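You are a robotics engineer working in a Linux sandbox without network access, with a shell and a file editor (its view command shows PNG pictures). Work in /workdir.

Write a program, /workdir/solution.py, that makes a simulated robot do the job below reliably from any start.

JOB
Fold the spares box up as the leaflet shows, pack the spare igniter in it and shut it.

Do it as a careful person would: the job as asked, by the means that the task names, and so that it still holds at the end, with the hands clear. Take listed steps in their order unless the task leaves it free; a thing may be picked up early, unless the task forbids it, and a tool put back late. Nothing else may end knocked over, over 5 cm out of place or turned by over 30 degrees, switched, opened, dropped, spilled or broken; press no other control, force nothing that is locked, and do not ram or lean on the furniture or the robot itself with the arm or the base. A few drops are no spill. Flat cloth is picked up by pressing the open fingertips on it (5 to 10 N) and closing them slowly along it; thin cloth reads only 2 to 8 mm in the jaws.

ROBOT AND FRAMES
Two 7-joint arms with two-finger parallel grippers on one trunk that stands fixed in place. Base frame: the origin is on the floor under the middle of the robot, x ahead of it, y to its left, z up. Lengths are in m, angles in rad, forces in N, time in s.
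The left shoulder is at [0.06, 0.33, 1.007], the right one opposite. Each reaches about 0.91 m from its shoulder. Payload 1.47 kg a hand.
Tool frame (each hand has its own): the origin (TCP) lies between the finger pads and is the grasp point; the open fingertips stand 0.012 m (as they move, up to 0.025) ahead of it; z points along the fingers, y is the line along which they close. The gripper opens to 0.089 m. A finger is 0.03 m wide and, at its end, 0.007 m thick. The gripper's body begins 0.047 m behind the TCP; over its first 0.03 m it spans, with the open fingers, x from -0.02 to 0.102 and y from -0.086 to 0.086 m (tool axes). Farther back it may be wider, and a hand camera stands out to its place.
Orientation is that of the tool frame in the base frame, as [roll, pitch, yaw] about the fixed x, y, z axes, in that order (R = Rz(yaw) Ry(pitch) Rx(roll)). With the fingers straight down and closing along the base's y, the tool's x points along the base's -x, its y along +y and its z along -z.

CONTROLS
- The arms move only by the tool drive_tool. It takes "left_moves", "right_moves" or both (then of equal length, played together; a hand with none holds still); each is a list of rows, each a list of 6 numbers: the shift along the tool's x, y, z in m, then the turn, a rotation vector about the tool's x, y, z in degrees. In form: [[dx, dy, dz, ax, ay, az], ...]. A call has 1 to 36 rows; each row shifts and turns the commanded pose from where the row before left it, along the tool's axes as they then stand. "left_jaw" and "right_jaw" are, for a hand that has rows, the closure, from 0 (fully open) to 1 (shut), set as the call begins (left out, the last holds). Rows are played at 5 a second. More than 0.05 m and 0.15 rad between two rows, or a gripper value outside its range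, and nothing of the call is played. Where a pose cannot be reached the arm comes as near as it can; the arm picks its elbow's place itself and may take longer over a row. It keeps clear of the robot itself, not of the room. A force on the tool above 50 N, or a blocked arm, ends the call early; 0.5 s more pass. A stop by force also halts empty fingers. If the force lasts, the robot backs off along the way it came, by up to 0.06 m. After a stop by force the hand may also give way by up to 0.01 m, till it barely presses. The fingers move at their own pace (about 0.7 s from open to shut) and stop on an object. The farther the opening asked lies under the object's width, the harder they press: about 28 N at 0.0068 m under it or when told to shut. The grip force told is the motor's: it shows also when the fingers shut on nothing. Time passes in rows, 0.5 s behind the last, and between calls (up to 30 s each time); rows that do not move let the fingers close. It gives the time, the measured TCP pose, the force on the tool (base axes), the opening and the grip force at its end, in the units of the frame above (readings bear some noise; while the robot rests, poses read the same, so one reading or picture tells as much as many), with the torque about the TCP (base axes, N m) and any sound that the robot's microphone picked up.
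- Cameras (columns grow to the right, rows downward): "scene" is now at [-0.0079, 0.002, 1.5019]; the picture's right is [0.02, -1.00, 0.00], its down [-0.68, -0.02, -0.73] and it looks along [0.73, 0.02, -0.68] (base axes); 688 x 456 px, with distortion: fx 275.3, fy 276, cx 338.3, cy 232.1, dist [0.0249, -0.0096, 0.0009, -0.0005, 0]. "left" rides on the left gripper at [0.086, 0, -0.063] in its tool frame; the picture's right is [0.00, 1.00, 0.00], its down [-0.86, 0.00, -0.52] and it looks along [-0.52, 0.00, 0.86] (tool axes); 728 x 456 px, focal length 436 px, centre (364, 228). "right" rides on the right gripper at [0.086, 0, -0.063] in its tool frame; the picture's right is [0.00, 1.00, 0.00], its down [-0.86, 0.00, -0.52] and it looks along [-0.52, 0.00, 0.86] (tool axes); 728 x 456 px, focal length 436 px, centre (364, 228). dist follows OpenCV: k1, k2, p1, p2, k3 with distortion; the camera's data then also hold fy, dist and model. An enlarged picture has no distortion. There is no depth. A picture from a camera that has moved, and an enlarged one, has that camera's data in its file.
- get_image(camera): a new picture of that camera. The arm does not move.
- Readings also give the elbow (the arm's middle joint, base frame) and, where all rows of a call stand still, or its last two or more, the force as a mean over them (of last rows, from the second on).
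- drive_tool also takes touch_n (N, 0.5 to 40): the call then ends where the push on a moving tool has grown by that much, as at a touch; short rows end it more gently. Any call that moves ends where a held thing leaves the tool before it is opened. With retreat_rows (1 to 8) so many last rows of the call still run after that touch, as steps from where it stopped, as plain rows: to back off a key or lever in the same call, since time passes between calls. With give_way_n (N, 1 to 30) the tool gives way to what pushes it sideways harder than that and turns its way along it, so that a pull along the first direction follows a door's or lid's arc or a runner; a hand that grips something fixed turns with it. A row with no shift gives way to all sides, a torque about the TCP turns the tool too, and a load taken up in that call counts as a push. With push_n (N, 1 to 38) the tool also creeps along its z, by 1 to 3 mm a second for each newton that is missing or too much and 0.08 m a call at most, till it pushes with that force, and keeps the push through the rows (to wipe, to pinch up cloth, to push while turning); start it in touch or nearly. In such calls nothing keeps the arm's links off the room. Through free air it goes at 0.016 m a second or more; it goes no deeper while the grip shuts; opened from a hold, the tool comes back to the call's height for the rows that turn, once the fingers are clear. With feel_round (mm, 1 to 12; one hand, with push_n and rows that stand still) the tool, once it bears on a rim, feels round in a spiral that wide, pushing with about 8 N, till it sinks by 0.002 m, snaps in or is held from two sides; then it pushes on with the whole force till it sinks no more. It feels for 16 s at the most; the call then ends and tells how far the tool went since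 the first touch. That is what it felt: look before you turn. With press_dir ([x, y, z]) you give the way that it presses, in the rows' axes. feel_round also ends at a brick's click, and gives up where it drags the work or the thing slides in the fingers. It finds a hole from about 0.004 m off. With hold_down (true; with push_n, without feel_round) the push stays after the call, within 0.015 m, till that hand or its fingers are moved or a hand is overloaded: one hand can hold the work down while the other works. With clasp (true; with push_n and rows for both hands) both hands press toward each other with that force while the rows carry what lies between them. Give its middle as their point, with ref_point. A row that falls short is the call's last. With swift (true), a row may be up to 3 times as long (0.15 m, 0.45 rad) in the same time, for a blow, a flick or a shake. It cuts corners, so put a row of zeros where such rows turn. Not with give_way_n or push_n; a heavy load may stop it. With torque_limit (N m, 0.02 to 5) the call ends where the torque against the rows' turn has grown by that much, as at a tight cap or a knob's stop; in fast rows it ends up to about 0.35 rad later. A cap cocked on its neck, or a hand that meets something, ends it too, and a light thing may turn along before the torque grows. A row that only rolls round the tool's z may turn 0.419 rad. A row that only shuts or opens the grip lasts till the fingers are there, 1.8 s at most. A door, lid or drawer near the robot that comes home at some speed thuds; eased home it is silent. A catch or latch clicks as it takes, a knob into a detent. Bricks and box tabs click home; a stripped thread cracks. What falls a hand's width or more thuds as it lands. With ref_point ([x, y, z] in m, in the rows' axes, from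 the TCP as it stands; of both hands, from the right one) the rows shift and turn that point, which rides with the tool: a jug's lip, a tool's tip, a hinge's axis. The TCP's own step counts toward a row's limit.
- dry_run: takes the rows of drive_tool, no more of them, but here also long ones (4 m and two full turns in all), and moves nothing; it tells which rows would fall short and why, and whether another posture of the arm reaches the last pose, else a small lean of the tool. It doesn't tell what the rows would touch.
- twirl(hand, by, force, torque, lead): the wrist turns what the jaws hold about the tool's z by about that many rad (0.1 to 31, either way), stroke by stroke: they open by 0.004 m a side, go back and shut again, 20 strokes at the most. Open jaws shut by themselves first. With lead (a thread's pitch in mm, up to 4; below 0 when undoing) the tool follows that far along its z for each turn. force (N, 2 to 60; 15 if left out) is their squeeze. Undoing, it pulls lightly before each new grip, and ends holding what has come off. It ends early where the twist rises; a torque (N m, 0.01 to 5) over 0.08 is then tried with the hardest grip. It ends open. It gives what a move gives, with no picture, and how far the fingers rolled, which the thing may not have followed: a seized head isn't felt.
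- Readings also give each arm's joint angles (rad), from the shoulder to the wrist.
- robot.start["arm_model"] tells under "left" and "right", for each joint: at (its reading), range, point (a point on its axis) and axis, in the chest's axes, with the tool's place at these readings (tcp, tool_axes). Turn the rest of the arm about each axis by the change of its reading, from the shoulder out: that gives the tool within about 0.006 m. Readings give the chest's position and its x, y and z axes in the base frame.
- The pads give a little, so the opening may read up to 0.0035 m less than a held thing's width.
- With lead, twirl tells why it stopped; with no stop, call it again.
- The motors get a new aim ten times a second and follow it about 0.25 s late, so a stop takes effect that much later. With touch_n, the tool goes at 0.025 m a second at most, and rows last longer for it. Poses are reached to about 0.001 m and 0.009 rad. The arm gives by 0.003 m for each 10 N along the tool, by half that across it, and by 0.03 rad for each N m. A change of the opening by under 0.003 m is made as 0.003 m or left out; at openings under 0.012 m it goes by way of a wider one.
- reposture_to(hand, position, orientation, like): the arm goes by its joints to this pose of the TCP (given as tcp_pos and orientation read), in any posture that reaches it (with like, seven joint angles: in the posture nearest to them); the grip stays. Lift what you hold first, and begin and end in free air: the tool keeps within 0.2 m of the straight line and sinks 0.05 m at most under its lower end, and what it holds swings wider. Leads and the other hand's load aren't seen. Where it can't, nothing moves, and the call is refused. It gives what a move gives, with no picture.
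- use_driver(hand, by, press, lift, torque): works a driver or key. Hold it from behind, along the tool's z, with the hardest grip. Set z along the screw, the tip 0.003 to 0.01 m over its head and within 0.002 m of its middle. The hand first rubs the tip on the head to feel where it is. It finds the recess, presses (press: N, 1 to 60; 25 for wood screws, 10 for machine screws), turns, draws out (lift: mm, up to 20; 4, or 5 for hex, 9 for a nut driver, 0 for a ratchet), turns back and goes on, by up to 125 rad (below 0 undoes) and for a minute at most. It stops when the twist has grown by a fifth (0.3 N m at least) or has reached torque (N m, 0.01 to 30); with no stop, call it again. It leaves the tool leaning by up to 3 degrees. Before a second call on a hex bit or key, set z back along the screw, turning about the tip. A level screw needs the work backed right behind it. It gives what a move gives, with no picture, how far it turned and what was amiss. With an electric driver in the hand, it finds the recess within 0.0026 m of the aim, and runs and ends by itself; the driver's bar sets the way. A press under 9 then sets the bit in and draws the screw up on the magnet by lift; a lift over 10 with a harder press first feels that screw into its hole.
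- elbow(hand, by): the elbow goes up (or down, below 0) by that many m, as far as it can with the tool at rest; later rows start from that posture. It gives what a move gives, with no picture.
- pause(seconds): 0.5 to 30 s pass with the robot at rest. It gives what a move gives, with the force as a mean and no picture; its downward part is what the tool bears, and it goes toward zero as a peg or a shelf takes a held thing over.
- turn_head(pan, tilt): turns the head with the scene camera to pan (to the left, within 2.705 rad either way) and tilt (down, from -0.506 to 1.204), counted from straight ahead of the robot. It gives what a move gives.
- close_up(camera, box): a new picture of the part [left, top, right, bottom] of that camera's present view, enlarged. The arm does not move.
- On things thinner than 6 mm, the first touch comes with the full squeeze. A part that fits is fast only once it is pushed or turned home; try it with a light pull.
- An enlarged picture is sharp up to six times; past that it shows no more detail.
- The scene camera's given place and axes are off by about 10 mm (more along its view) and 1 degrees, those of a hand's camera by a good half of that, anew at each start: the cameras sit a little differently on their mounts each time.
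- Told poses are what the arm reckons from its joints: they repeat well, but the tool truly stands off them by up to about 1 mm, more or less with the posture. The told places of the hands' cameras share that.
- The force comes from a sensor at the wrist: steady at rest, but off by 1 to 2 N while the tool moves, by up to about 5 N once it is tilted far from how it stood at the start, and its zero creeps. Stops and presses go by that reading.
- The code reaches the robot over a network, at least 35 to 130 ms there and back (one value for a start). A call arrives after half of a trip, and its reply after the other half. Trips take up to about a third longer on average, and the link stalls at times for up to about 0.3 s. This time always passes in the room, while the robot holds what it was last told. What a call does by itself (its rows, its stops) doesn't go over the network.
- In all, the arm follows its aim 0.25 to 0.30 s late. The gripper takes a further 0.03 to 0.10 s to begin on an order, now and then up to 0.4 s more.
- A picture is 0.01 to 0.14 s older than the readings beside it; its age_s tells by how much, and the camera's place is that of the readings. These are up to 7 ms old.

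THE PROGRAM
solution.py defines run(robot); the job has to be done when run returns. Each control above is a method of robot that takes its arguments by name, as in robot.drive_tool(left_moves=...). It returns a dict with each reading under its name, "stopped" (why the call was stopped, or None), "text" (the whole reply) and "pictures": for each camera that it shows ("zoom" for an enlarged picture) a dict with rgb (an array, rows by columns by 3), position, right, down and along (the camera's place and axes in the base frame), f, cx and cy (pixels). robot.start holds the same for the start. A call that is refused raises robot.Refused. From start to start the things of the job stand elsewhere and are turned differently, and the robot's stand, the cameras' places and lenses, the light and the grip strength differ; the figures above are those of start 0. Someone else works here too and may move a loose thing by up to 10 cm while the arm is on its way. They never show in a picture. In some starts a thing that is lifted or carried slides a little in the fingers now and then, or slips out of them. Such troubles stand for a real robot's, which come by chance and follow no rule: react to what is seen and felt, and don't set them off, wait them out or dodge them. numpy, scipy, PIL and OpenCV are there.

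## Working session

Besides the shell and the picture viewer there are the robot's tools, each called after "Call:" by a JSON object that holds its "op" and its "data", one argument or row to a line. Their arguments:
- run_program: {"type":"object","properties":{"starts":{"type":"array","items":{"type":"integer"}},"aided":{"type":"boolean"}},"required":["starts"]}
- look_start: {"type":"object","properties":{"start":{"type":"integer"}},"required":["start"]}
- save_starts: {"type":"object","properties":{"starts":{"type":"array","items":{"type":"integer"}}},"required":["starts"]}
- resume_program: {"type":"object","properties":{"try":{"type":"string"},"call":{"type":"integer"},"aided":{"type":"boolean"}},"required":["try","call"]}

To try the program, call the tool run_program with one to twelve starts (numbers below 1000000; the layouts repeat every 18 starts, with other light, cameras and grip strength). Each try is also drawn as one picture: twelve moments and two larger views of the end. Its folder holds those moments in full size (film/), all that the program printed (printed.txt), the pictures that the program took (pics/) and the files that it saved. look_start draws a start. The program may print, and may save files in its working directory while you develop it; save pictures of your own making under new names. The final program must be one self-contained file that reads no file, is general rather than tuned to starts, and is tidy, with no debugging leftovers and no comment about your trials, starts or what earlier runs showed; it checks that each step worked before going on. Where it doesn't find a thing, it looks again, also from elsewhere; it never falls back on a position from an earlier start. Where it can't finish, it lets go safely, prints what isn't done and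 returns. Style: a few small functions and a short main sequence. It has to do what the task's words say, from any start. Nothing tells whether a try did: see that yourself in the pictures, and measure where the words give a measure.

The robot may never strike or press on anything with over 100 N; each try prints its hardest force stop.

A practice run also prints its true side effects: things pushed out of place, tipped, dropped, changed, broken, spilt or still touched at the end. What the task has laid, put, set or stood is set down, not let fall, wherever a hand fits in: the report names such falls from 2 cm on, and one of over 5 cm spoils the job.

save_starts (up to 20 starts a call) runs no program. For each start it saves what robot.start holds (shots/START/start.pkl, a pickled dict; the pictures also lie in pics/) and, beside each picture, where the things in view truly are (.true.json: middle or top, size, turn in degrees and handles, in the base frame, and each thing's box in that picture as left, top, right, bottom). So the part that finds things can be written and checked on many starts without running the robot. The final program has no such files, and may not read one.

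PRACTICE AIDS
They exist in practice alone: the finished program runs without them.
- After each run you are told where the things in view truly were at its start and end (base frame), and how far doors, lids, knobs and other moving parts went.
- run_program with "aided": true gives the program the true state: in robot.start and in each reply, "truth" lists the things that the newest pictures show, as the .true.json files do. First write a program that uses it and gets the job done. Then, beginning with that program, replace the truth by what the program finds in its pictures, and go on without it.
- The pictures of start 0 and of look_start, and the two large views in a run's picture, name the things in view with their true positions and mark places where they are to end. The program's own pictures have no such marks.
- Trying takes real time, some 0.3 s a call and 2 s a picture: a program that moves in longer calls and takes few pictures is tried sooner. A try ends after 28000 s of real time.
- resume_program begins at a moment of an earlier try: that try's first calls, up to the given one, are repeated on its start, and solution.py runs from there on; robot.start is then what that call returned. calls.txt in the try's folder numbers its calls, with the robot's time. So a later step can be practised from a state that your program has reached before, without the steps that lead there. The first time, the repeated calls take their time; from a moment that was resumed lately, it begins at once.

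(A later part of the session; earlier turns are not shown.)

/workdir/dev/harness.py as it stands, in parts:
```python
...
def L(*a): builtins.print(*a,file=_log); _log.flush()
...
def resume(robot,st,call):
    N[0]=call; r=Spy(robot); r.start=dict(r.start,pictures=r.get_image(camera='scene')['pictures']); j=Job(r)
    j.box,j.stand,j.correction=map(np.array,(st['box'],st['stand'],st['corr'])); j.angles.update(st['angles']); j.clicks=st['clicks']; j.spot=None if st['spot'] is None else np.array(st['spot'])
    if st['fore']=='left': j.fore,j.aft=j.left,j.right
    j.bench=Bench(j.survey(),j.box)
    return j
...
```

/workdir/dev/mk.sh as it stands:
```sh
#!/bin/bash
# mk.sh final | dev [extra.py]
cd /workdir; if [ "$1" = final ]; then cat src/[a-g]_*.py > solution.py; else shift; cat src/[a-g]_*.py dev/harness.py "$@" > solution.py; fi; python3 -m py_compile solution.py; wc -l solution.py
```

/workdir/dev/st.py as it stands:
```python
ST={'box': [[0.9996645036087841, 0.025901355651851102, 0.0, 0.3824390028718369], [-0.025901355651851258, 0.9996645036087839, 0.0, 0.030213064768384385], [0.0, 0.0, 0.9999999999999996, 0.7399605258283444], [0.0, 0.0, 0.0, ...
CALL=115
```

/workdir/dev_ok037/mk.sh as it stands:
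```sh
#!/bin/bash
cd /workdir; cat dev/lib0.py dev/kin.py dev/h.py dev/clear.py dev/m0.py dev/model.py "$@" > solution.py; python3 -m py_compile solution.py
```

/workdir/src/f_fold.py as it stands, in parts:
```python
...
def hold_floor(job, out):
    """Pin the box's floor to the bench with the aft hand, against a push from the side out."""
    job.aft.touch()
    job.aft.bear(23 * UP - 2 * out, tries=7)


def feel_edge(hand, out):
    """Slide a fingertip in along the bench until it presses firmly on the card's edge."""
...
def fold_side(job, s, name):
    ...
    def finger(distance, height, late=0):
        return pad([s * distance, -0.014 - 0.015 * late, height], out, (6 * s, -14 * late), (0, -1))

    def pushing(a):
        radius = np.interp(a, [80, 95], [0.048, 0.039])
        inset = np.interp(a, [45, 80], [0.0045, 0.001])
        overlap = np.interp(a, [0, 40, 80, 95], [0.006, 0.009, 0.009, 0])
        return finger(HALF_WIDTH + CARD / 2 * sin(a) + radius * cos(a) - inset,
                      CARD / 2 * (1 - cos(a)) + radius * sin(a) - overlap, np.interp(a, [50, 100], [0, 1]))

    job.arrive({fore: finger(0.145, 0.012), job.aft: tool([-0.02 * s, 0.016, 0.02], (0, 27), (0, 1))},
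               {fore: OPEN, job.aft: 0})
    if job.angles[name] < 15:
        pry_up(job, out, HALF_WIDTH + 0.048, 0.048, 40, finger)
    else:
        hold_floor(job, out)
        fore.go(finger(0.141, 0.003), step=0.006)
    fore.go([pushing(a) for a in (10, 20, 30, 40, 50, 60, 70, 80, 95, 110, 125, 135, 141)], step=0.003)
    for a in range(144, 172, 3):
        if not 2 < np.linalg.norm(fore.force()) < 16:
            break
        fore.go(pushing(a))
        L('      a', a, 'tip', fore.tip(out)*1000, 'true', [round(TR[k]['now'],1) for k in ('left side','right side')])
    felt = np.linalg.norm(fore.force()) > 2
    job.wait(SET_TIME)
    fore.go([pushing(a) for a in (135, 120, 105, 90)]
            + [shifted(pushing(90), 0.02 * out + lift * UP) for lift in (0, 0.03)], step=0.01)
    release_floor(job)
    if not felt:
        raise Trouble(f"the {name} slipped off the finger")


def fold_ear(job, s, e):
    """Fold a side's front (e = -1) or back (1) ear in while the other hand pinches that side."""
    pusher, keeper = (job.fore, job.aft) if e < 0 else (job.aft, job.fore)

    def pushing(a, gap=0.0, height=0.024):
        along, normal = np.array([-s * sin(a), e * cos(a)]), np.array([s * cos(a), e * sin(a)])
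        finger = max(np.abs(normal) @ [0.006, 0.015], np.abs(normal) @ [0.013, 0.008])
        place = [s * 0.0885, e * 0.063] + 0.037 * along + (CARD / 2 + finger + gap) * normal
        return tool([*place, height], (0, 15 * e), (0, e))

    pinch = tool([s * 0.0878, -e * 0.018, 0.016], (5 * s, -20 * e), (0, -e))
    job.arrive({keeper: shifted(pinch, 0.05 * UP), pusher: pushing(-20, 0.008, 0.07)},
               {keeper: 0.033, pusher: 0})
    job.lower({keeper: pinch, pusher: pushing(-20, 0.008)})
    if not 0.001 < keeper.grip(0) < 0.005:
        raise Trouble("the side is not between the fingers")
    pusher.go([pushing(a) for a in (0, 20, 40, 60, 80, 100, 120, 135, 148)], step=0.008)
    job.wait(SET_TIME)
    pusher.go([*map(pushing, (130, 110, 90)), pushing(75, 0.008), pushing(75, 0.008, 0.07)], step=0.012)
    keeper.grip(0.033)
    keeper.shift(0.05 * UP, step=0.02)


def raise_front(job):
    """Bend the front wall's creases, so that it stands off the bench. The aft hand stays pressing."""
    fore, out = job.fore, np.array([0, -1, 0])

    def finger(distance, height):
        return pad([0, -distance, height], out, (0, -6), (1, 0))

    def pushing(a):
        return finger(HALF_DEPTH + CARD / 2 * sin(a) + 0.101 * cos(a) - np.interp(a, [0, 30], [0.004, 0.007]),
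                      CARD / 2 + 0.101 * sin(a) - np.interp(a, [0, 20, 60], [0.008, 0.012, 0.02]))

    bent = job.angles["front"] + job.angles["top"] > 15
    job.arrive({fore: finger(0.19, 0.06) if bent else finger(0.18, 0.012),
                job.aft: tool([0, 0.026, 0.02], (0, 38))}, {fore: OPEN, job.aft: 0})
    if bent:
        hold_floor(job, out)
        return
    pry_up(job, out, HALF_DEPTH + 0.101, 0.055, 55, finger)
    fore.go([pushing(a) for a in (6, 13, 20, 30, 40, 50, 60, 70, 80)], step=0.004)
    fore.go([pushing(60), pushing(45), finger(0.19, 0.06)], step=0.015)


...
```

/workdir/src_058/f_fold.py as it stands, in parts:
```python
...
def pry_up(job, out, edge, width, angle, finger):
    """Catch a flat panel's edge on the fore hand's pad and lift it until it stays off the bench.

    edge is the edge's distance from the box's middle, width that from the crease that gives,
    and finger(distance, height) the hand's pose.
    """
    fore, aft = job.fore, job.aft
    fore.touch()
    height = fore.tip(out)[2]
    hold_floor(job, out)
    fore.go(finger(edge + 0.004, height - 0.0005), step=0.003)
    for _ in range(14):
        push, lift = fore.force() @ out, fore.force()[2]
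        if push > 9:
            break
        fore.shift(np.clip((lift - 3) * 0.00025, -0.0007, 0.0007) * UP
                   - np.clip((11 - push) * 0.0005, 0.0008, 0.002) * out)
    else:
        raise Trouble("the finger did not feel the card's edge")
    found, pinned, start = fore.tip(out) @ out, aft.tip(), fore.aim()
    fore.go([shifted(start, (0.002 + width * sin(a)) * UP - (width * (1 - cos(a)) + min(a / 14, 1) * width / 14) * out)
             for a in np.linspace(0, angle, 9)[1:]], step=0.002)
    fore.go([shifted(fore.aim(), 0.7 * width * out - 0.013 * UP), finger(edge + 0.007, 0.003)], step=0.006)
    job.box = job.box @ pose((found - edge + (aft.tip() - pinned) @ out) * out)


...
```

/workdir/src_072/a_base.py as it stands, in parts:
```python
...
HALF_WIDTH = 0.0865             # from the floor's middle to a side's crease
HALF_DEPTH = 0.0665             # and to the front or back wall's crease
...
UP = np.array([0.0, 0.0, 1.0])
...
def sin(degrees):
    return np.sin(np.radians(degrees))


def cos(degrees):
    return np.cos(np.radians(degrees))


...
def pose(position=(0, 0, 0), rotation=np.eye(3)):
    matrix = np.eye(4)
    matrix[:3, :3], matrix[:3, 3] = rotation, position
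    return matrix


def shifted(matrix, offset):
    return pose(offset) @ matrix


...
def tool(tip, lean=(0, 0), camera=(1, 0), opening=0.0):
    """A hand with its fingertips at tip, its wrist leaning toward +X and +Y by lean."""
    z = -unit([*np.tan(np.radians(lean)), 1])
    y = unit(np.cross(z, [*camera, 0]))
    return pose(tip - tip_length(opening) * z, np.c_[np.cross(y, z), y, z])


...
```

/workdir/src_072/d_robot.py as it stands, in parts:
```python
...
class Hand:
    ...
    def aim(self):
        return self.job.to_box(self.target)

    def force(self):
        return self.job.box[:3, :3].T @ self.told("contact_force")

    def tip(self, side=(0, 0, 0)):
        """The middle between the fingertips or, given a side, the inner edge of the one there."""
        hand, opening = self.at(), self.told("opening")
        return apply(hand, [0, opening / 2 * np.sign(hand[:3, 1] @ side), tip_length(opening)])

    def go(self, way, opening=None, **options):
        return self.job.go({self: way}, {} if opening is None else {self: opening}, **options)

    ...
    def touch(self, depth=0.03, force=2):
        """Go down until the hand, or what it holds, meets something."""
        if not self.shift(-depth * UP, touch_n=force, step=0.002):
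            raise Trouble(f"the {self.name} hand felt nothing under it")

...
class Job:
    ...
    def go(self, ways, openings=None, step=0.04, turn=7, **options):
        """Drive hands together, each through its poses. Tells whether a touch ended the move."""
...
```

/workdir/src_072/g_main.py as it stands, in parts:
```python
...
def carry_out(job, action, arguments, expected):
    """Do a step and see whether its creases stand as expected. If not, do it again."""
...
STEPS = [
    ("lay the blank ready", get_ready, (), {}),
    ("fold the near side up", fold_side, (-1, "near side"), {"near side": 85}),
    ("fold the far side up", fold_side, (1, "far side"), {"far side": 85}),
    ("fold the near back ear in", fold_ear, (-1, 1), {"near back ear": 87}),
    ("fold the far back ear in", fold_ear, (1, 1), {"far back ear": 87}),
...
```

```bash
cd /workdir; cut -d'|' -f1 runs/073_start2018/log.txt | grep -E 'fold_side|  a |!!' | cut -c1-140
```

```text
    . 139 fold_side:983 F [-3.   2.1  1.9] A [ 4.8 -0.2 20.4] o 88.8 0.0 LS=110 
    . 140 fold_side:983 F [-7.1 -0.1  5.9] A [ 5.  -0.1 20.2] o 89.3 0.0 lbe=-8 lfe=-8 LS=139 
    . 141 fold_side:987 F [-6.8  1.2  6.9] A [ 4.8 -0.1 20.2] o 89.3 0.0 lbe=-14 lfe=-14 LS=141 
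      a 144 tip [-57.8 -27.6  29.3] true [141.4, 0.1]
    . 142 fold_side:987 F [-8.2 -0.5  9.4] A [ 5.2  0.1 20.3] o 89.3 0.0 lbe=-18 lfe=-18 LS=143 
      a 147 tip [-56.6 -27.5  28.2] true [143.4, 0.1]
    . 143 fold_side:987 F [-9.1 -1.1 10.8] A [ 5.1 -0.2 19.9] o 89.3 0.0 lbe=-25 lfe=-25 LS=146 
      a 150 tip [-55.7 -27.6  26.8] true [145.9, 0.1]
    . 144 fold_side:987 F [-10.   -0.1  11.4] A [ 5.2 -0.  20.1] o 89.3 0.0 lbe=-31 lfe=-31 LS=148 
      a 153 tip [-54.8 -27.6  25.7] true [147.8, 0.1]
    . 145 fold_side:987 F [-9.  -0.2 12.4] A [ 4.9 -0.5 20.2] o 89.3 0.0 lbe=-40 lfe=-41 LS=150 
      a 156 tip [-54.1 -27.4  24.4] true [150.4, 0.1]
    . 146 fold_side:987 F [-7.9  0.8  9. ] A [ 5.1 -0.2 20.1] o 89.3 0.0 lbe=-61 lfe=-61 LS=156 
      a 159 tip [-52.4 -27.5  21.1] true [156.3, 0.1]
    . 147 fold_side:987 F [-8.5  0.5 10. ] A [ 5.  -0.3 20. ] o 89.3 0.0 lbe=-70 lfe=-70 LS=159 
      a 162 tip [-51.5 -27.4  19.8] true [158.7, 0.1]
    . 148 fold_side:987 F [-8.6 -0.  13.3] A [ 4.9 -0.2 20.1] o 89.3 0.0 lbe=-75 lfe=-75 
      a 165 tip [-51.6 -27.5  18.9] true [160.0, 0.1]
    . 149 fold_side:987 F [-9.6 -0.8 17.1] A [ 5.  -0.5 19.4] o 89.3 0.0 lbe=-77 lfe=-77 LS=161 
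      a 168 tip [-50.9 -27.3  18.5] true [160.7, 0.1]
    . 150 wait<fold_side:990 F [-9.5 -0.8 16.4] A [ 5.2 -0.2 19.7] o 89.3 0.0  
    . 151 fold_side:991 F [0.1 0.  0.7] A [ 4.7 -0.2 20. ] o 88.8 0.0 lbe=-45 lfe=-45 LS=96 
== fold_side(-1, 'near side') call 154 t 288 err [-0.2  1.2 -0.8] 0.6 [381.8  30.2 740. ] q
    . 172 fold_side:983 F [3.  1.6 1.7] A [-4.9 -0.  23.5] o 88.8 0.0 RS=114 
    . 173 fold_side:983 F [3.8 0.8 6.1] A [-4.6 -0.3 23. ] o 88.8 0.0 rbe=-3 rfe=-3 RS=136 
    . 174 fold_side:987 F [3.9 0.7 6.9] A [-4.5 -0.3 23. ] o 88.8 0.0 rbe=-7 rfe=-7 RS=138 
      a 144 tip [ 58.7 -28.2  31.1] true [96.0, 138.2]
    . 175 fold_side:987 F [5.1 0.7 7.9] A [-4.6 -0.4 22.7] o 89.3 0.0 rbe=-11 rfe=-11 RS=140 
      a 147 tip [ 58.  -28.3  29.8] true [96.0, 140.2]
    . 176 fold_side:987 F [5.2 0.6 8.4] A [-4.5 -0.1 22.9] o 89.3 0.0 rbe=-15 rfe=-15 RS=142 
      a 150 tip [ 57.2 -28.4  29. ] true [96.0, 142.0]
    . 177 fold_side:987 F [ 4.7  0.1 10.9] A [-4.5 -0.3 22.8] o 89.3 0.0 rbe=-18 rfe=-18 
      a 153 tip [ 57.  -28.3  28.2] true [96.0, 143.0]
    . 178 fold_side:987 F [ 5.1  0.  11.7] A [-4.6 -0.2 23.1] o 89.3 0.0 rbe=-22 rfe=-22 RS=145 
      a 156 tip [ 56.6 -28.3  27.2] true [96.0, 144.7]
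    . 179 fold_side:987 F [ 6.1 -0.3 12.6] A [-4.4 -0.6 22.5] o 89.3 0.0 rbe=-28 rfe=-28 RS=147 
      a 159 tip [ 56.5 -28.   25.8] true [95.9, 146.7]
    . 180 fold_side:987 F [ 6.4 -0.2 13.4] A [-4.5 -0.3 23.1] o 89.3 0.0 rbe=-31 rfe=-31 
      a 162 tip [ 56.4 -28.2  24.8] true [95.9, 147.8]
    . 181 fold_side:987 F [ 6.9 -0.1 13.3] A [-4.5 -0.3 23. ] o 89.6 0.0 rbe=-40 rfe=-40 RS=150 
      a 165 tip [ 56.5 -28.   23.4] true [95.9, 150.2]
    . 182 fold_side:987 F [ 5.8  0.2 11.5] A [-4.5 -0.3 23.1] o 89.6 0.0 rbe=-61 rfe=-61 RS=156 
      a 168 tip [ 54.8 -27.9  19.6] true [95.9, 156.3]
    . 183 fold_side:987 F [ 5.9  0.3 12. ] A [-4.4 -0.1 23. ] o 89.6 0.0 rbe=-72 rfe=-72 RS=159 
      a 171 tip [ 54.2 -27.8  17.8] true [95.9, 159.3]
    . 184 wait<fold_side:990 F [ 6.   0.4 11.8] A [-4.6 -0.1 22.9] o 89.6 0.0 rbe=-75 rfe=-75 
    . 185 fold_side:991 F [0.2 0.  0.5] A [-4.6 -0.4 22.3] o 88.8 0.0 rbe=-43 rfe=-43 RS=95 
== fold_side(1, 'far side') call 188 t 358 err [-1.   1.1  0.2] 0.6 [380.   30.1 740. ] q
```

```bash
cd /workdir; python3 - <<'E'
s=open('src/f_fold.py').read()
a=s.index('    for a in range(144, 172, 3):'); b=s.index('    felt = np.linalg.norm(fore.force()) > 2')
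s=s[:a]+'''    for a in range(143, 160, 2):
        if not 2 < np.linalg.norm(fore.force()) < 10.5:
            break
        fore.go(pushing(a))
'''+s[b:]
open('src/f_fold.py','w').write(s)
E
dev/st.sh 072_start2018 224
cat > dev/x.py <<'E'
def pry_up(job, out, edge, width, angle, finger):
    def lifted(a):
        return (0.002 + width * sin(a)) * UP - width * (1 - cos(a) + min(a / 14, 1) / 14) * out

    fore, aft = job.fore, job.aft
    fore.touch()
    height = fore.tip(out)[2]
    hold_floor(job, out)
    fore.go(finger(edge + 0.004, height - 0.0005), step=0.003)
    feel_edge(fore, out)
    found, pinned = fore.tip(out) @ out, aft.tip()
    s0=fore.aim()
    for a in np.linspace(0, angle, 17)[1:]:
        fore.go(shifted(s0, lifted(a)), step=0.002)
        L('     a %.0f'%a, fore.tip(out)*1000, [round(TR[k]['now'],1) for k in ('front wall','wall top','inner wall')])
    raise SystemExit
def run(robot):
    j=resume(robot,ST,CALL)
    try: raise_front(j)
    except SystemExit: pass
E
dev/mk.sh dev dev/st.py dev/x.py
```

```text
(224, 'fold_ear(1, -1)')
1481 solution.py
```

Call:
{"op": "resume_program", "data": {
  "try": "072_start2018",
  "call": 224,
  "aided": true
}}

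```text
start 2018: the program ran to its end; ended at 536 s after 33 calls; force stops 0; side effects: spares is still touched; spares inner is still touched; picture: runs/074_start2018/film.png
truly, at the start (base frame, m): spares box middle [0.428, -0.006, 0.741], turned -55.0 degrees; spare igniter middle [0.444, -0.241, 0.756], turned -78.0 degrees; spares box inside top [0.43, -0.005, 0.743], turned -55.0 degrees; spares box left lid wing middle [0.518, 0.178, 0.741], turned to 0.0 degrees (shut 90.0, open 0.0); spares box lid middle [0.573, 0.094, 0.741], turned to -0.0 degrees (shut 90.0, open 0.0); spares box left back ear middle [0.439, 0.136, 0.741], turned to 0.0 degrees (shut 90.0, open 0.0); spares box lid flap middle [0.639, 0.141, 0.741], turned to 0.0 degrees (shut 90.0, open 0.0); spares box back wall middle [0.503, 0.046, 0.741], turned to -0.0 degrees (shut 90.0, open 0.0); leaflet middle [0.788, 0.102, 0.873], turned -93.0 degrees; spares box right lid wing middle [0.632, 0.014, 0.741], turned to 0.0 degrees (shut 90.0, open 0.0); spares box left side middle [0.365, 0.085, 0.741], turned to 0.0 degrees (shut 90.0, open 0.0); spares box right front ear middle [0.415, -0.15, 0.741], turned to -0.0 degrees (shut 90.0, open 0.0); spares box right back ear middle [0.565, -0.045, 0.741], turned to 0.0 degrees (shut 90.0, open 0.0); spares box right side middle [0.491, -0.097, 0.741], turned to 0.0 degrees (shut 90.0, open 0.0); spares box wall top middle [0.331, -0.073, 0.741], turned to -0.0 degrees (shut 90.0, open 0.0); spares box inner wall middle [0.309, -0.089, 0.741], turned to -0.0 degrees (shut 90.0, open 0.0)
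truly, at the end (base frame, m): spares box middle [0.378, 0.03, 0.741], turned -1.0 degrees; spare igniter middle [0.44, -0.271, 0.756], turned -180.0 degrees; spares box inside top [0.378, 0.032, 0.743], turned -1.0 degrees; spares box inner wall middle [0.376, -0.099, 0.768], turned to 17.6 degrees (shut 90.0, open 0.0); spares box back wall middle [0.379, 0.121, 0.741], turned to 0.1 degrees (shut 90.0, open 0.0); spares box front wall middle [0.376, -0.06, 0.742], turned to 0.4 degrees (shut 90.0, open 0.0); spares box wall top middle [0.376, -0.087, 0.745], turned to 46.7 degrees (shut 90.0, open 0.0); spares box left back ear middle [0.316, 0.097, 0.769], turned to 85.7 degrees (shut 90.0, open 0.0); spares box right back ear middle [0.44, 0.095, 0.768], turned to 85.0 degrees (shut 90.0, open 0.0); spares box left front ear middle [0.316, -0.034, 0.769], turned to 85.7 degrees (shut 90.0, open 0.0); spares box right front ear middle [0.436, -0.035, 0.768], turned to 87.0 degrees (shut 90.0, open 0.0); spares box left side middle [0.288, 0.032, 0.765], turned to 82.8 degrees (shut 90.0, open 0.0); spares box right side middle [0.466, 0.029, 0.766], turned to 84.8 degrees (shut 90.0, open 0.0); spares box lid middle [0.38, 0.207, 0.742], turned to 0.0 degrees (shut 90.0, open 0.0); spares box left lid wing middle [0.28, 0.211, 0.742], turned to 0.1 degrees (shut 90.0, open 0.0); spares box right lid wing middle [0.48, 0.208, 0.742], turned to 0.0 degrees (shut 90.0, open 0.0)
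truly, parts that move: spares box left lid wing turns from 90 (shut) to 0 (open) degrees: 0 at the start, 0 to 0.1 on the way, 0.1 at the end; spares box lid turns from 90 (shut) to 0 (open) degrees: -0 at the start, -0.1 to 0.1 on the way, 0 at the end; spares box left back ear turns from 90 (shut) to 0 (open) degrees: 0 at the start, -8.6 to 144.3 on the way, 85.7 at the end; spares box lid flap turns from 90 (shut) to 0 (open) degrees: 0 at the start, 0 to 0 on the way, -0 at the end; spares box back wall turns from 90 (shut) to 0 (open) degrees: -0 at the start, -0.1 to 0.2 on the way, 0.1 at the end; spares box right lid wing turns from 90 (shut) to 0 (open) degrees: 0 at the start, 0 to 0.1 on the way, 0 at the end; spares box left side turns from 90 (shut) to 0 (open) degrees: 0 at the start, 0 to 138.7 on the way, 82.8 at the end; spares box right front ear turns from 90 (shut) to 0 (open) degrees: -0 at the start, -14.5 to 146.4 on the way, 87 at the end
```

```bash
cd /workdir; cut -d'|' -f1 runs/074_start2018/log.txt | grep -E 'pry_up|feel_edge|  a |!!' | cut -c1-140 | sed 's/A \[.*\] o//' | paste -sd' ' | sed 's/    \. /\n/g'
```

```text
236 pry_up:1470 F [0.5 0.2 0.4]  88.8 0.0   
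237 shift<feel_edge:932 F [ 0.6 -0.9  2.3]  88.8 0.0   
238 shift<feel_edge:932 F [ 0.6 -1.2  3. ]  88.8 0.0   
239 shift<feel_edge:932 F [ 0.9 -5.5  3.9]  89.3 0.0   
240 shift<feel_edge:932 F [ 0.1 -7.6  4.9]  89.3 0.0   
241 shift<feel_edge:932 F [  0.4 -10.8   3.5]  89.3 0.0   
242 pry_up:1475 F [  1.5 -10.1   0.6]  89.3 0.0 WT=2       a 3 [  -0.7 -167.2    4. ] [0.7, 1.5, 1.4] 
243 pry_up:1475 F [  0.3 -12.4   1.2]  89.3 0.0 IW=3       a 7 [  -0.9 -166.7    7.3] [0.8, 3.2, 3.2] 
244 pry_up:1475 F [  0.1 -12.8   1.6]  89.3 0.0 WT=5 IW=5       a 10 [  -1.1 -165.6   10.5] [0.8, 5.2, 5.1] 
245 pry_up:1475 F [  1.3 -13.4   2.2]  89.3 0.0 WT=8 IW=8       a 14 [  -0.8 -164.3   14.5] [0.7, 7.6, 7.7] 
246 pry_up:1475 F [  1.2 -13.3   2.8]  89.3 0.0 WT=10 IW=10       a 17 [  -0.9 -162.7   18.1] [0.6, 10.0, 10.0] 
247 pry_up:1475 F [ -0.7 -13.2   3.1]  89.3 0.0 WT=12 IW=12       a 21 [  -1.  -161.4   20.2] [0.1, 11.9, 11.9] 
248 pry_up:1475 F [  0.8 -12.5   3.2]  89.3 0.0 WT=14       a 24 [  -0.7 -160.1   23.8] [0.7, 13.5, 13.4] 
249 pry_up:1475 F [  0.7 -11.7   3.4]  89.3 0.0 WT=16 IW=15       a 28 [  -0.9 -158.    27.1] [1.0, 15.8, 15.0] 
250 pry_up:1475 F [  0.9 -11.    4.1]  89.3 0.0 WT=20       a 31 [  -0.6 -155.7   30.4] [0.6, 20.3, 15.3] 
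251 pry_up:1475 F [  0.2 -10.    4.4]  89.3 0.0 WT=24       a 34 [  -0.7 -153.9   32.9] [-0.0, 24.3, 16.2] 
252 pry_up:1475 F [ 0.7 -9.3  4.8]  89.3 0.0 WT=28 IW=17       a 38 [  -0.7 -151.4   36.1] [-0.0, 28.2, 16.7] 
253 pry_up:1475 F [ 0.7 -7.6  4.3]  89.3 0.0 WT=32       a 41 [  -0.7 -148.5   38.8] [-0.0, 32.1, 17.2] 
254 pry_up:1475 F [ 0.1 -6.8  4.2]  89.3 0.0 WT=36       a 45 [  -0.7 -145.4   41.8] [-0.0, 36.1, 17.6] 
255 pry_up:1475 F [-0.  -6.3  4. ]  89.3 0.0 WT=40       a 48 [  -0.6 -143.    43.4] [-0.0, 39.7, 17.6] 
256 pry_up:1475 F [ 0.6 -5.4  4. ]  89.3 0.0 WT=44       a 52 [  -0.6 -139.6   45.6] [-0.0, 43.8, 17.6] 
257 pry_up:1475 F [ 0.9 -4.7  3.6]  89.3 0.0 WT=47       a 55 [  -0.3 -137.    47.7] [0.4, 46.7, 17.6]
```

```bash
cd /workdir; cat > dev/x.py <<'E'
def pry_up(job, out, edge, width, angle, finger, push=6):
    def lifted(a):
        return (0.002 + width * sin(a)) * UP - width * (1 - cos(a) + min(a / 14, 1) / 14) * out

    fore, aft = job.fore, job.aft
    fore.touch()
    height = fore.tip(out)[2]
    hold_floor(job, out)
    fore.go(finger(edge + 0.004, height - 0.0005), step=0.003)
    feel_edge(fore, out)
    found, pinned = fore.tip(out) @ out, aft.tip()
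    s0=fore.aim()
    for a in np.linspace(0, angle, 9)[1:]:
        s0=shifted(s0, 0.0003*(fore.force()@out-push)*out)
        fore.go(shifted(s0, lifted(a)), step=0.002)
        L('     a %.0f'%a, fore.tip(out)*1000, [round(TR[k]['now'],1) for k in ('front wall','wall top','inner wall')])
    raise SystemExit
def run(robot):
    j=resume(robot,ST,CALL)
    try: raise_front(j)
    except SystemExit: pass
E
dev/mk.sh dev dev/st.py dev/x.py
cat > dev/pr.sh <<'E'
cd /workdir; for d in runs/$1*; do echo $d; cut -d'|' -f1 $d/log.txt | grep -E "${2:-pry_up|  a |!!}" | cut -c1-140 | sed 's/A \[.*\] o//' | paste -sd' ' | sed 's/    \. /\n/g'; done
E
chmod +x dev/pr.sh
```

```text
1482 solution.py
```

Call:
{"op": "resume_program", "data": {
  "try": "072_start2018",
  "call": 224,
  "aided": true
}}

```text
start 2018: the program ran to its end; ended at 531 s after 25 calls; force stops 0; side effects: spares is still touched; spares inner is still touched; picture: runs/075_start2018/film.png
truly, at the start (base frame, m): spares box middle [0.428, -0.006, 0.741], turned -55.0 degrees; spare igniter middle [0.444, -0.241, 0.756], turned -78.0 degrees; spares box inside top [0.43, -0.005, 0.743], turned -55.0 degrees; spares box left lid wing middle [0.518, 0.178, 0.741], turned to 0.0 degrees (shut 90.0, open 0.0); spares box lid middle [0.573, 0.094, 0.741], turned to -0.0 degrees (shut 90.0, open 0.0); spares box left back ear middle [0.439, 0.136, 0.741], turned to 0.0 degrees (shut 90.0, open 0.0); spares box lid flap middle [0.639, 0.141, 0.741], turned to 0.0 degrees (shut 90.0, open 0.0); spares box back wall middle [0.503, 0.046, 0.741], turned to -0.0 degrees (shut 90.0, open 0.0); leaflet middle [0.788, 0.102, 0.873], turned -93.0 degrees; spares box right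 lid wing middle [0.632, 0.014, 0.741], turned to 0.0 degrees (shut 90.0, open 0.0); spares box left side middle [0.365, 0.085, 0.741], turned to 0.0 degrees (shut 90.0, open 0.0); spares box right front ear middle [0.415, -0.15, 0.741], turned to -0.0 degrees (shut 90.0, open 0.0); spares box right back ear middle [0.565, -0.045, 0.741], turned to 0.0 degrees (shut 90.0, open 0.0); spares box right side middle [0.491, -0.097, 0.741], turned to 0.0 degrees (shut 90.0, open 0.0); spares box wall top middle [0.331, -0.073, 0.741], turned to -0.0 degrees (shut 90.0, open 0.0); spares box inner wall middle [0.309, -0.089, 0.741], turned to -0.0 degrees (shut 90.0, open 0.0)
truly, at the end (base frame, m): spares box middle [0.378, 0.029, 0.741], turned -1.0 degrees; spare igniter middle [0.44, -0.271, 0.756], turned -180.0 degrees; spares box inside top [0.378, 0.031, 0.743], turned -1.0 degrees; spares box inner wall middle [0.375, -0.104, 0.771], turned to 14.5 degrees (shut 90.0, open 0.0); spares box back wall middle [0.379, 0.12, 0.741], turned to 0.2 degrees (shut 90.0, open 0.0); spares box wall top middle [0.376, -0.088, 0.749], turned to 34.8 degrees (shut 90.0, open 0.0); spares box front wall middle [0.376, -0.061, 0.744], turned to 6.2 degrees (shut 90.0, open 0.0); spares box left back ear middle [0.316, 0.095, 0.769], turned to 85.7 degrees (shut 90.0, open 0.0); spares box right back ear middle [0.44, 0.094, 0.768], turned to 85.0 degrees (shut 90.0, open 0.0); spares box right front ear middle [0.436, -0.036, 0.768], turned to 87.0 degrees (shut 90.0, open 0.0); spares box left front ear middle [0.316, -0.035, 0.769], turned to 85.7 degrees (shut 90.0, open 0.0); spares box left side middle [0.288, 0.031, 0.765], turned to 82.8 degrees (shut 90.0, open 0.0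); spares box right side middle [0.466, 0.028, 0.766], turned to 84.8 degrees (shut 90.0, open 0.0); spares box lid middle [0.38, 0.205, 0.742], turned to 0.0 degrees (shut 90.0, open 0.0); spares box left lid wing middle [0.28, 0.21, 0.742], turned to 0.1 degrees (shut 90.0, open 0.0); spares box right lid wing middle [0.48, 0.207, 0.742], turned to 0.0 degrees (shut 90.0, open 0.0)
truly, parts that move: spares box left lid wing turns from 90 (shut) to 0 (open) degrees: 0 at the start, 0 to 0.1 on the way, 0.1 at the end; spares box lid turns from 90 (shut) to 0 (open) degrees: -0 at the start, -0 to 0.1 on the way, 0 at the end; spares box left back ear turns from 90 (shut) to 0 (open) degrees: 0 at the start, 0 to 85.7 on the way, 85.7 at the end; spares box lid flap turns from 90 (shut) to 0 (open) degrees: 0 at the start, 0 to 0 on the way, -0 at the end; spares box back wall turns from 90 (shut) to 0 (open) degrees: -0 at the start, -0.1 to 0.2 on the way, 0.2 at the end; spares box right lid wing turns from 90 (shut) to 0 (open) degrees: 0 at the start, 0 to 0 on the way, 0 at the end; spares box left side turns from 90 (shut) to 0 (open) degrees: 0 at the start, 0 to 82.9 on the way, 82.8 at the end; spares box right front ear turns from 90 (shut) to 0 (open) degrees: -0 at the start, -0 to 87 on the way, 87 at the end
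```

```bash
cd /workdir; dev/pr.sh 075
```

```text
runs/075_start2018

236 pry_up:1470 F [ 0.3 -0.4  3.1]  88.8 0.0   
242 pry_up:1476 F [  1.2 -10.9   1. ]  89.3 0.0 WT=4 IW=3       a 7 [  -0.3 -167.     7.6] [0.8, 3.6, 3.4] 
243 pry_up:1476 F [  0.7 -11.1   1.8]  89.3 0.0 FW=2 WT=7 IW=7       a 14 [  -0.3 -165.3   14.3] [1.5, 6.9, 6.7] 
244 pry_up:1476 F [ 0.7 -9.4  2. ]  89.3 0.0 FW=4       a 21 [  -0.3 -164.1   20.9] [4.1, 8.1, 7.7] 
245 pry_up:1476 F [ 0.6 -9.1  2.3]  89.3 0.0 FW=6 WT=11 IW=10       a 28 [  -0.3 -161.5   27.8] [5.7, 10.8, 10.3] 
246 pry_up:1476 F [ 0.6 -9.3  2.7]  89.3 0.0 WT=13 IW=12       a 34 [  -0.1 -159.1   33.2] [7.4, 12.7, 12.1] 
247 pry_up:1476 F [ 0.3 -8.9  3.1]  89.3 0.0 FW=8 WT=16 IW=14       a 41 [  -0.3 -155.8   38.7] [8.2, 15.9, 14.4] 
248 pry_up:1476 F [ 0.2 -7.4  3.1]  89.3 0.0 WT=24       a 48 [  -0.3 -151.3   43.5] [7.9, 23.9, 14.5] 
249 pry_up:1476 F [-0.1 -5.6  3.1]  89.3 0.0 FW=6 WT=35       a 55 [  -0.3 -144.8   48. ] [6.2, 34.8, 14.5]
```

```bash
cd /workdir; python3 - <<'E'
s=open('src/f_fold.py').read()
s=s.replace('''def pry_up(job, out, edge, width, angle, finger):
    """Catch a flat panel's edge on the fore hand's pad and lift it until it stays off the bench.

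    edge is the edge's distance from the box's middle, width that from the crease that gives,
    and finger(distance, height) the hand's pose.
    """''','''def pry_up(job, out, edge, width, angle, push, finger):
    """Catch a flat panel's edge on the fore hand's pad and lift it until it stays off the bench.

    edge is the edge's distance from the box's middle, width that from the crease that is to give,
    push the force kept on the edge and finger(distance, height) the hand's pose.
    """''')
s=s.replace('''    found, pinned = fore.tip(out) @ out, aft.tip()
    fore.go([shifted(fore.aim(), lifted(a)) for a in np.linspace(0, angle, 9)[1:]], step=0.002)
''','''    found, pinned, start = fore.tip(out) @ out, aft.tip(), fore.aim()
    for a in np.linspace(0, angle, 10)[1:]:
        start = shifted(start, np.clip((fore.force() @ out - push) * 0.0003, -0.0005, 0.002) * out)
        fore.go(shifted(start, lifted(a)), step=0.002)
''')
s=s.replace("pry_up(job, out, HALF_WIDTH + 0.048, 0.048, 40, finger)","pry_up(job, out, HALF_WIDTH + 0.048, 0.048, 40, 11, finger)")
s=s.replace("pry_up(job, out, HALF_DEPTH + 0.101, 0.055, 55, finger)","pry_up(job, out, HALF_DEPTH + 0.101, 0.055, 61, 6, finger)")
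s=s.replace("pusher: pushing(-20, 0.008, 0.07)}","pusher: pushing(-45, 0.008, 0.07)}").replace("pusher: pushing(-20, 0.008)})","pusher: pushing(-45, 0.008)})").replace("for a in (0, 20, 40, 60, 80, 100, 120, 135, 148)]","for a in (-20, 0, 20, 40, 60, 80, 100, 120, 135, 148)]")
open('src/f_fold.py','w').write(s)
E
dev/st.sh 073_start2018 188
cat > dev/x.py <<'E'
def run(robot):
    j=resume(robot,ST,CALL)
    for s_ in STEPS[3:9]: carry_out(j,*s_[1:])
E
dev/mk.sh dev dev/st.py dev/x.py; wc -l runs/073_start2018/calls.txt; tail -2 runs/073_start2018/calls.txt | cut -c1-100
```

```text
(188, "fold_side(1, 'far side')")
1466 solution.py
188 runs/073_start2018/calls.txt
187 357.7 s drive_tool
188 357.8 s close_up
```

Call:
{"op": "resume_program", "data": {
  "try": "073_start2018",
  "call": 188,
  "aided": true
}}

```text
start 2018: the program ran to its end; ended at 627 s after 121 calls; force stops 0; side effects: none; picture: runs/076_start2018/film.png
truly, at the start (base frame, m): spares box middle [0.428, -0.006, 0.741], turned -55.0 degrees; spare igniter middle [0.444, -0.241, 0.756], turned -78.0 degrees; spares box inside top [0.43, -0.005, 0.743], turned -55.0 degrees; spares box left lid wing middle [0.518, 0.178, 0.741], turned to 0.0 degrees (shut 90.0, open 0.0); spares box lid middle [0.573, 0.094, 0.741], turned to -0.0 degrees (shut 90.0, open 0.0); spares box left back ear middle [0.439, 0.136, 0.741], turned to 0.0 degrees (shut 90.0, open 0.0); spares box lid flap middle [0.639, 0.141, 0.741], turned to 0.0 degrees (shut 90.0, open 0.0); spares box back wall middle [0.503, 0.046, 0.741], turned to -0.0 degrees (shut 90.0, open 0.0); leaflet middle [0.788, 0.102, 0.873], turned -93.0 degrees; spares box right lid wing middle [0.632, 0.014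, 0.741], turned to 0.0 degrees (shut 90.0, open 0.0); spares box left side middle [0.365, 0.085, 0.741], turned to 0.0 degrees (shut 90.0, open 0.0); spares box right front ear middle [0.415, -0.15, 0.741], turned to -0.0 degrees (shut 90.0, open 0.0); spares box right back ear middle [0.565, -0.045, 0.741], turned to 0.0 degrees (shut 90.0, open 0.0); spares box right side middle [0.491, -0.097, 0.741], turned to 0.0 degrees (shut 90.0, open 0.0); spares box wall top middle [0.331, -0.073, 0.741], turned to -0.0 degrees (shut 90.0, open 0.0); spares box inner wall middle [0.309, -0.089, 0.741], turned to -0.0 degrees (shut 90.0, open 0.0)
truly, at the end (base frame, m): spares box middle [0.379, 0.028, 0.742], turned 0.0 degrees; spare igniter middle [0.44, -0.271, 0.756], turned -180.0 degrees; spares box inside top [0.379, 0.03, 0.743], turned 0.0 degrees; spares box wall top middle [0.379, -0.035, 0.79], turned to 88.8 degrees (shut 90.0, open 0.0); spares box front wall middle [0.379, -0.038, 0.766], turned to 89.4 degrees (shut 90.0, open 0.0); spares box inner wall middle [0.379, -0.031, 0.766], turned to 90.3 degrees (shut 90.0, open 0.0); spares box right back ear middle [0.438, 0.094, 0.765], turned to 86.1 degrees (shut 90.0, open 0.0); spares box left back ear middle [0.319, 0.094, 0.765], turned to 84.4 degrees (shut 90.0, open 0.0); spares box back wall middle [0.379, 0.119, 0.742], turned to -0.1 degrees (shut 90.0, open 0.0); spares box lid middle [0.379, 0.205, 0.742], turned to 0.1 degrees (shut 90.0, open 0.0); spares box right side middle [0.466, 0.029, 0.766], turned to 90.1 degrees (shut 90.0, open 0.0); spares box left side middle [0.293, 0.028, 0.766], turned to 90.2 degrees (shut 90.0, open 0.0); spares box right lid wing middle [0.479, 0.208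, 0.742], turned to 0.0 degrees (shut 90.0, open 0.0); spares box left lid wing middle [0.279, 0.207, 0.742], turned to 0.1 degrees (shut 90.0, open 0.0); spares box lid flap middle [0.379, 0.286, 0.742], turned to 0.0 degrees (shut 90.0, open 0.0); leaflet middle [0.788, 0.102, 0.873], turned -93.0 degrees
truly, parts that move: spares box left lid wing turns from 90 (shut) to 0 (open) degrees: 0 at the start, 0 to 0.1 on the way, 0.1 at the end; spares box lid turns from 90 (shut) to 0 (open) degrees: -0 at the start, -0.1 to 0.1 on the way, 0.1 at the end; spares box left back ear turns from 90 (shut) to 0 (open) degrees: 0 at the start, -78.2 to 142.6 on the way, 84.4 at the end; spares box lid flap turns from 90 (shut) to 0 (open) degrees: 0 at the start, 0 to 0 on the way, 0 at the end; spares box back wall turns from 90 (shut) to 0 (open) degrees: -0 at the start, -0.3 to 0.2 on the way, -0.1 at the end; spares box right lid wing turns from 90 (shut) to 0 (open) degrees: 0 at the start, 0 to 0.1 on the way, 0 at the end; spares box left side turns from 90 (shut) to 0 (open) degrees: 0 at the start, 0 to 160.7 on the way, 90.2 at the end; spares box right front ear turns from 90 (shut) to 0 (open) degrees: -0 at the start, -75.1 to 144 on the way, 89.6 at the end
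```

```bash
cd /workdir; cut -d'|' -f1 runs/076_start2018/log.txt | grep -E '=|!!|fit' | cut -c1-150 | sed 's/A \[.*\] o//'
```

```text
    . 191 arrive:639 F [ 0.5 -0.1  0.7]  31.7 0.0 rbe=-43 lbe=-45 rfe=-43 lfe=-45 RS=95 LS=96 
   fit q 0.75 
    . 195 grip<fold_ear:1013 F [ 0.3 -0.2  0.5]  2.9 0.0 LS=85 
    . 197 fold_ear:1015 F [ 0.  -0.4  0.5]  2.9 0.0 lbe=143 
    . 199 fold_ear:1017 F [0.3 0.1 0.5]  2.9 0.0 lbe=85 
   fit q 0.80 {'near back ear': 87}
== fold_ear(-1, 1) call 203 t 395 err [-1.2  1.2 -0.8] -0.0 [378.8  30.2 740. ] q
   fit q 0.84 
    . 208 grip<fold_ear:1013 F [0.3 0.2 0.4]  2.9 0.0 RS=85 
    . 210 fold_ear:1015 F [ 0.6 -0.3  0.4]  2.9 0.0 rbe=145 
    . 212 fold_ear:1017 F [0.2 0.2 0.4]  2.9 0.0 rbe=86 
   fit q 0.88 {'far back ear': 85}
== fold_ear(1, 1) call 216 t 432 err [-0.9  1.  -0.8] 0.6 [378.1  30.  740. ] q
   fit q 0.84 
    . 223 fold_ear:1015 F [ 0.8 -0.2  0.1]  0.0 2.9 lfe=146 
    . 225 fold_ear:1017 F [0.2 0.2 0.1]  0.0 2.9 lfe=87 
   fit q 0.97 {'near front ear': 87}
== fold_ear(-1, -1) call 229 t 470 err [-0.5  1.5 -0.8] -0.0 [378.5  30.5 740. ] q
   fit q 0.90 
    . 236 fold_ear:1015 F [-0.1 -0.   0.3]  0.0 2.9 rfe=144 
    . 238 fold_ear:1017 F [0.4 0.4 0.4]  0.0 2.9 rfe=86 
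   fit q 0.96 {'far front ear': 84}
== fold_ear(1, -1) call 242 t 508 err [-0.8  0.9 -0.8] 0.4 [379.2  29.9 740. ] q
   fit q 0.96 
    . 257 pry_up:955 F [ -0.2 -10.4   0.7]  89.3 0.0 FW=2 WT=3 IW=2 
    . 258 pry_up:955 F [ -0.1 -11.7   1.7]  89.3 0.0 WT=6 IW=6 
    . 259 pry_up:955 F [-0.4 -9.   1.9]  89.3 0.0 FW=4 WT=8 IW=8 
    . 260 pry_up:955 F [-0.  -8.5  1.7]  89.3 0.0 FW=6 WT=10 
    . 261 pry_up:955 F [-0.5 -9.   2.7]  89.3 0.0 WT=13 IW=12 
    . 262 pry_up:955 F [-0.3 -9.4  3. ]  89.3 0.0 FW=8 WT=16 IW=14 
    . 263 pry_up:955 F [-0.8 -8.2  3.4]  89.3 0.0 WT=22 
    . 264 pry_up:955 F [-0.6 -6.2  3.2]  89.3 0.0 FW=6 WT=33 
    . 265 pry_up:955 F [0.7 0.3 0.3]  88.8 0.0 FW=0 WT=16 IW=-1 
    . 267 raise_front:1040 F [ 0.5 -2.7  2.6]  88.8 0.0 FW=49 WT=46 IW=11 
    . 268 raise_front:1040 F [ 1.3 -2.2  1.9]  88.8 0.0 FW=58 
    . 269 raise_front:1041 F [ 0.5 -0.1  0.2]  88.8 0.0 FW=25 WT=23 IW=1 
    . 272 bend_front_over:1070 F [ 1.  -1.2  0.8]  46.7 0.0 FW=69 WT=35 IW=6 
    . 273 bend_front_over:1074 F [ 0.2 -2.6  4.5]  34.7 0.0 rfe=93 lfe=93 FW=91 WT=45 IW=8 
    . 274 bend_front_over:1076 F [-3.8 -9.5 21.1]  36.0 0.0 rfe=98 lfe=98 RS=89 LS=89 WT=82 IW=14 
    . 275 bend_front_over:1077 F [ 0.7 -0.7  3.7]  49.9 0.0 rfe=90 lfe=91 WT=98 
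    . 276 roll_front:1085 F [0.3 1.  4.8]  51.2 0.0 IW=30 
    . 277 grip<roll_front:1086 F [-0.4 -3.5  6.8]  36.8 0.0 IW=38 
  !!STOP 278 roll_front:1087 stopped in row 4 (right hand): the held thing left the tool; the commanded pose is now the measured one
    . 278 roll_front:1087 F [ 0.6 -1.4  3. ]  36.0 0.0 IW=49 
    . 280 grip<roll_front:1088 F [ 0.7 -3.3  4.1]  29.1 0.0 IW=58 
    . 282 grip<squeeze_front:1047 F [ 0.6 -4.4  4.4]  22.4 0.0 FW=89 WT=86 IW=78 
    . 283 grip<squeeze_front:1047 F [ 0.7 -5.2  5.8]  21.6 0.0 WT=84 IW=80 
    . 284 shift<bear:496 F [-0.5 -6.7  5.5]  18.9 0.0 WT=77 IW=91 
    . 285 shift<bear:496 F [ 3.  -7.4  0.6]  9.6 0.0 WT=71 IW=109 
    . 289 shift<bear:496 F [-0.3 -2.3 -0.3]  9.1 0.0 WT=73 
    . 290 grip<roll_front:1091 F [ 0.8 -0.   0.1]  31.2 0.0 WT=77 IW=102 
   fit q 0.99 {'front': 90, 'top': 90, 'inner': 90}
== roll_front() call 294 t 597 err [-1.2  0.3  0.2] 0.1 [378.8  29.3 740. ] q
   fit q 0.98 
  !! 298 shift<touch:487 heard: click, click
    . 298 shift<touch:487 F [ 0.8 -0.4  0.7]  0.0 0.0 WT=81 IW=98 
    . 301 shift<bear:496 F [-2.9 -1.8 15.7]  0.0 0.0 WT=83 IW=96 
    . 303 shift<bear:496 F [-3.4 -2.2 21.1]  0.0 0.0 WT=87 IW=92 
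    . 304 shift<bear:496 F [-2.3 -2.7 22.7]  0.0 0.0 FW=91 
    . 305 shift<bear:496 F [-1.3 -1.8 23.7]  0.0 0.0 WT=89 IW=90 
    . 307 seat_tabs:1106 F [ 0.9 -0.1  0.1]  0.0 0.0 FW=89 
   fit q 0.96 {'front': 89, 'near side': 89, 'far side': 91}
== seat_tabs() call 309 t 627 err [-0.9  0.9 -0.8] 0.2 [378.1  28.9 740. ] q
```

```bash
cd /workdir; python3 - <<'E'
s=open('src/f_fold.py').read()
s=s.replace("place = [s * 0.0885, e * 0.063]","place = [s * 0.087, e * 0.063]")
s=s.replace("pinch = tool([s * 0.0878, -e * 0.018, 0.016], (5 * s, -20 * e), (0, -e))","pinch = tool([s * 0.0868, -e * 0.018, 0.016], (s, -20 * e), (0, -e))")
open('src/f_fold.py','w').write(s)
s=open('src/g_main.py').read()
s=s.replace('{"near side": 85}','{"near side": 87}').replace('{"far side": 85}','{"far side": 87}')
open('src/g_main.py','w').write(s)
E
dev/mk.sh dev
```

```text
1461 solution.py
```

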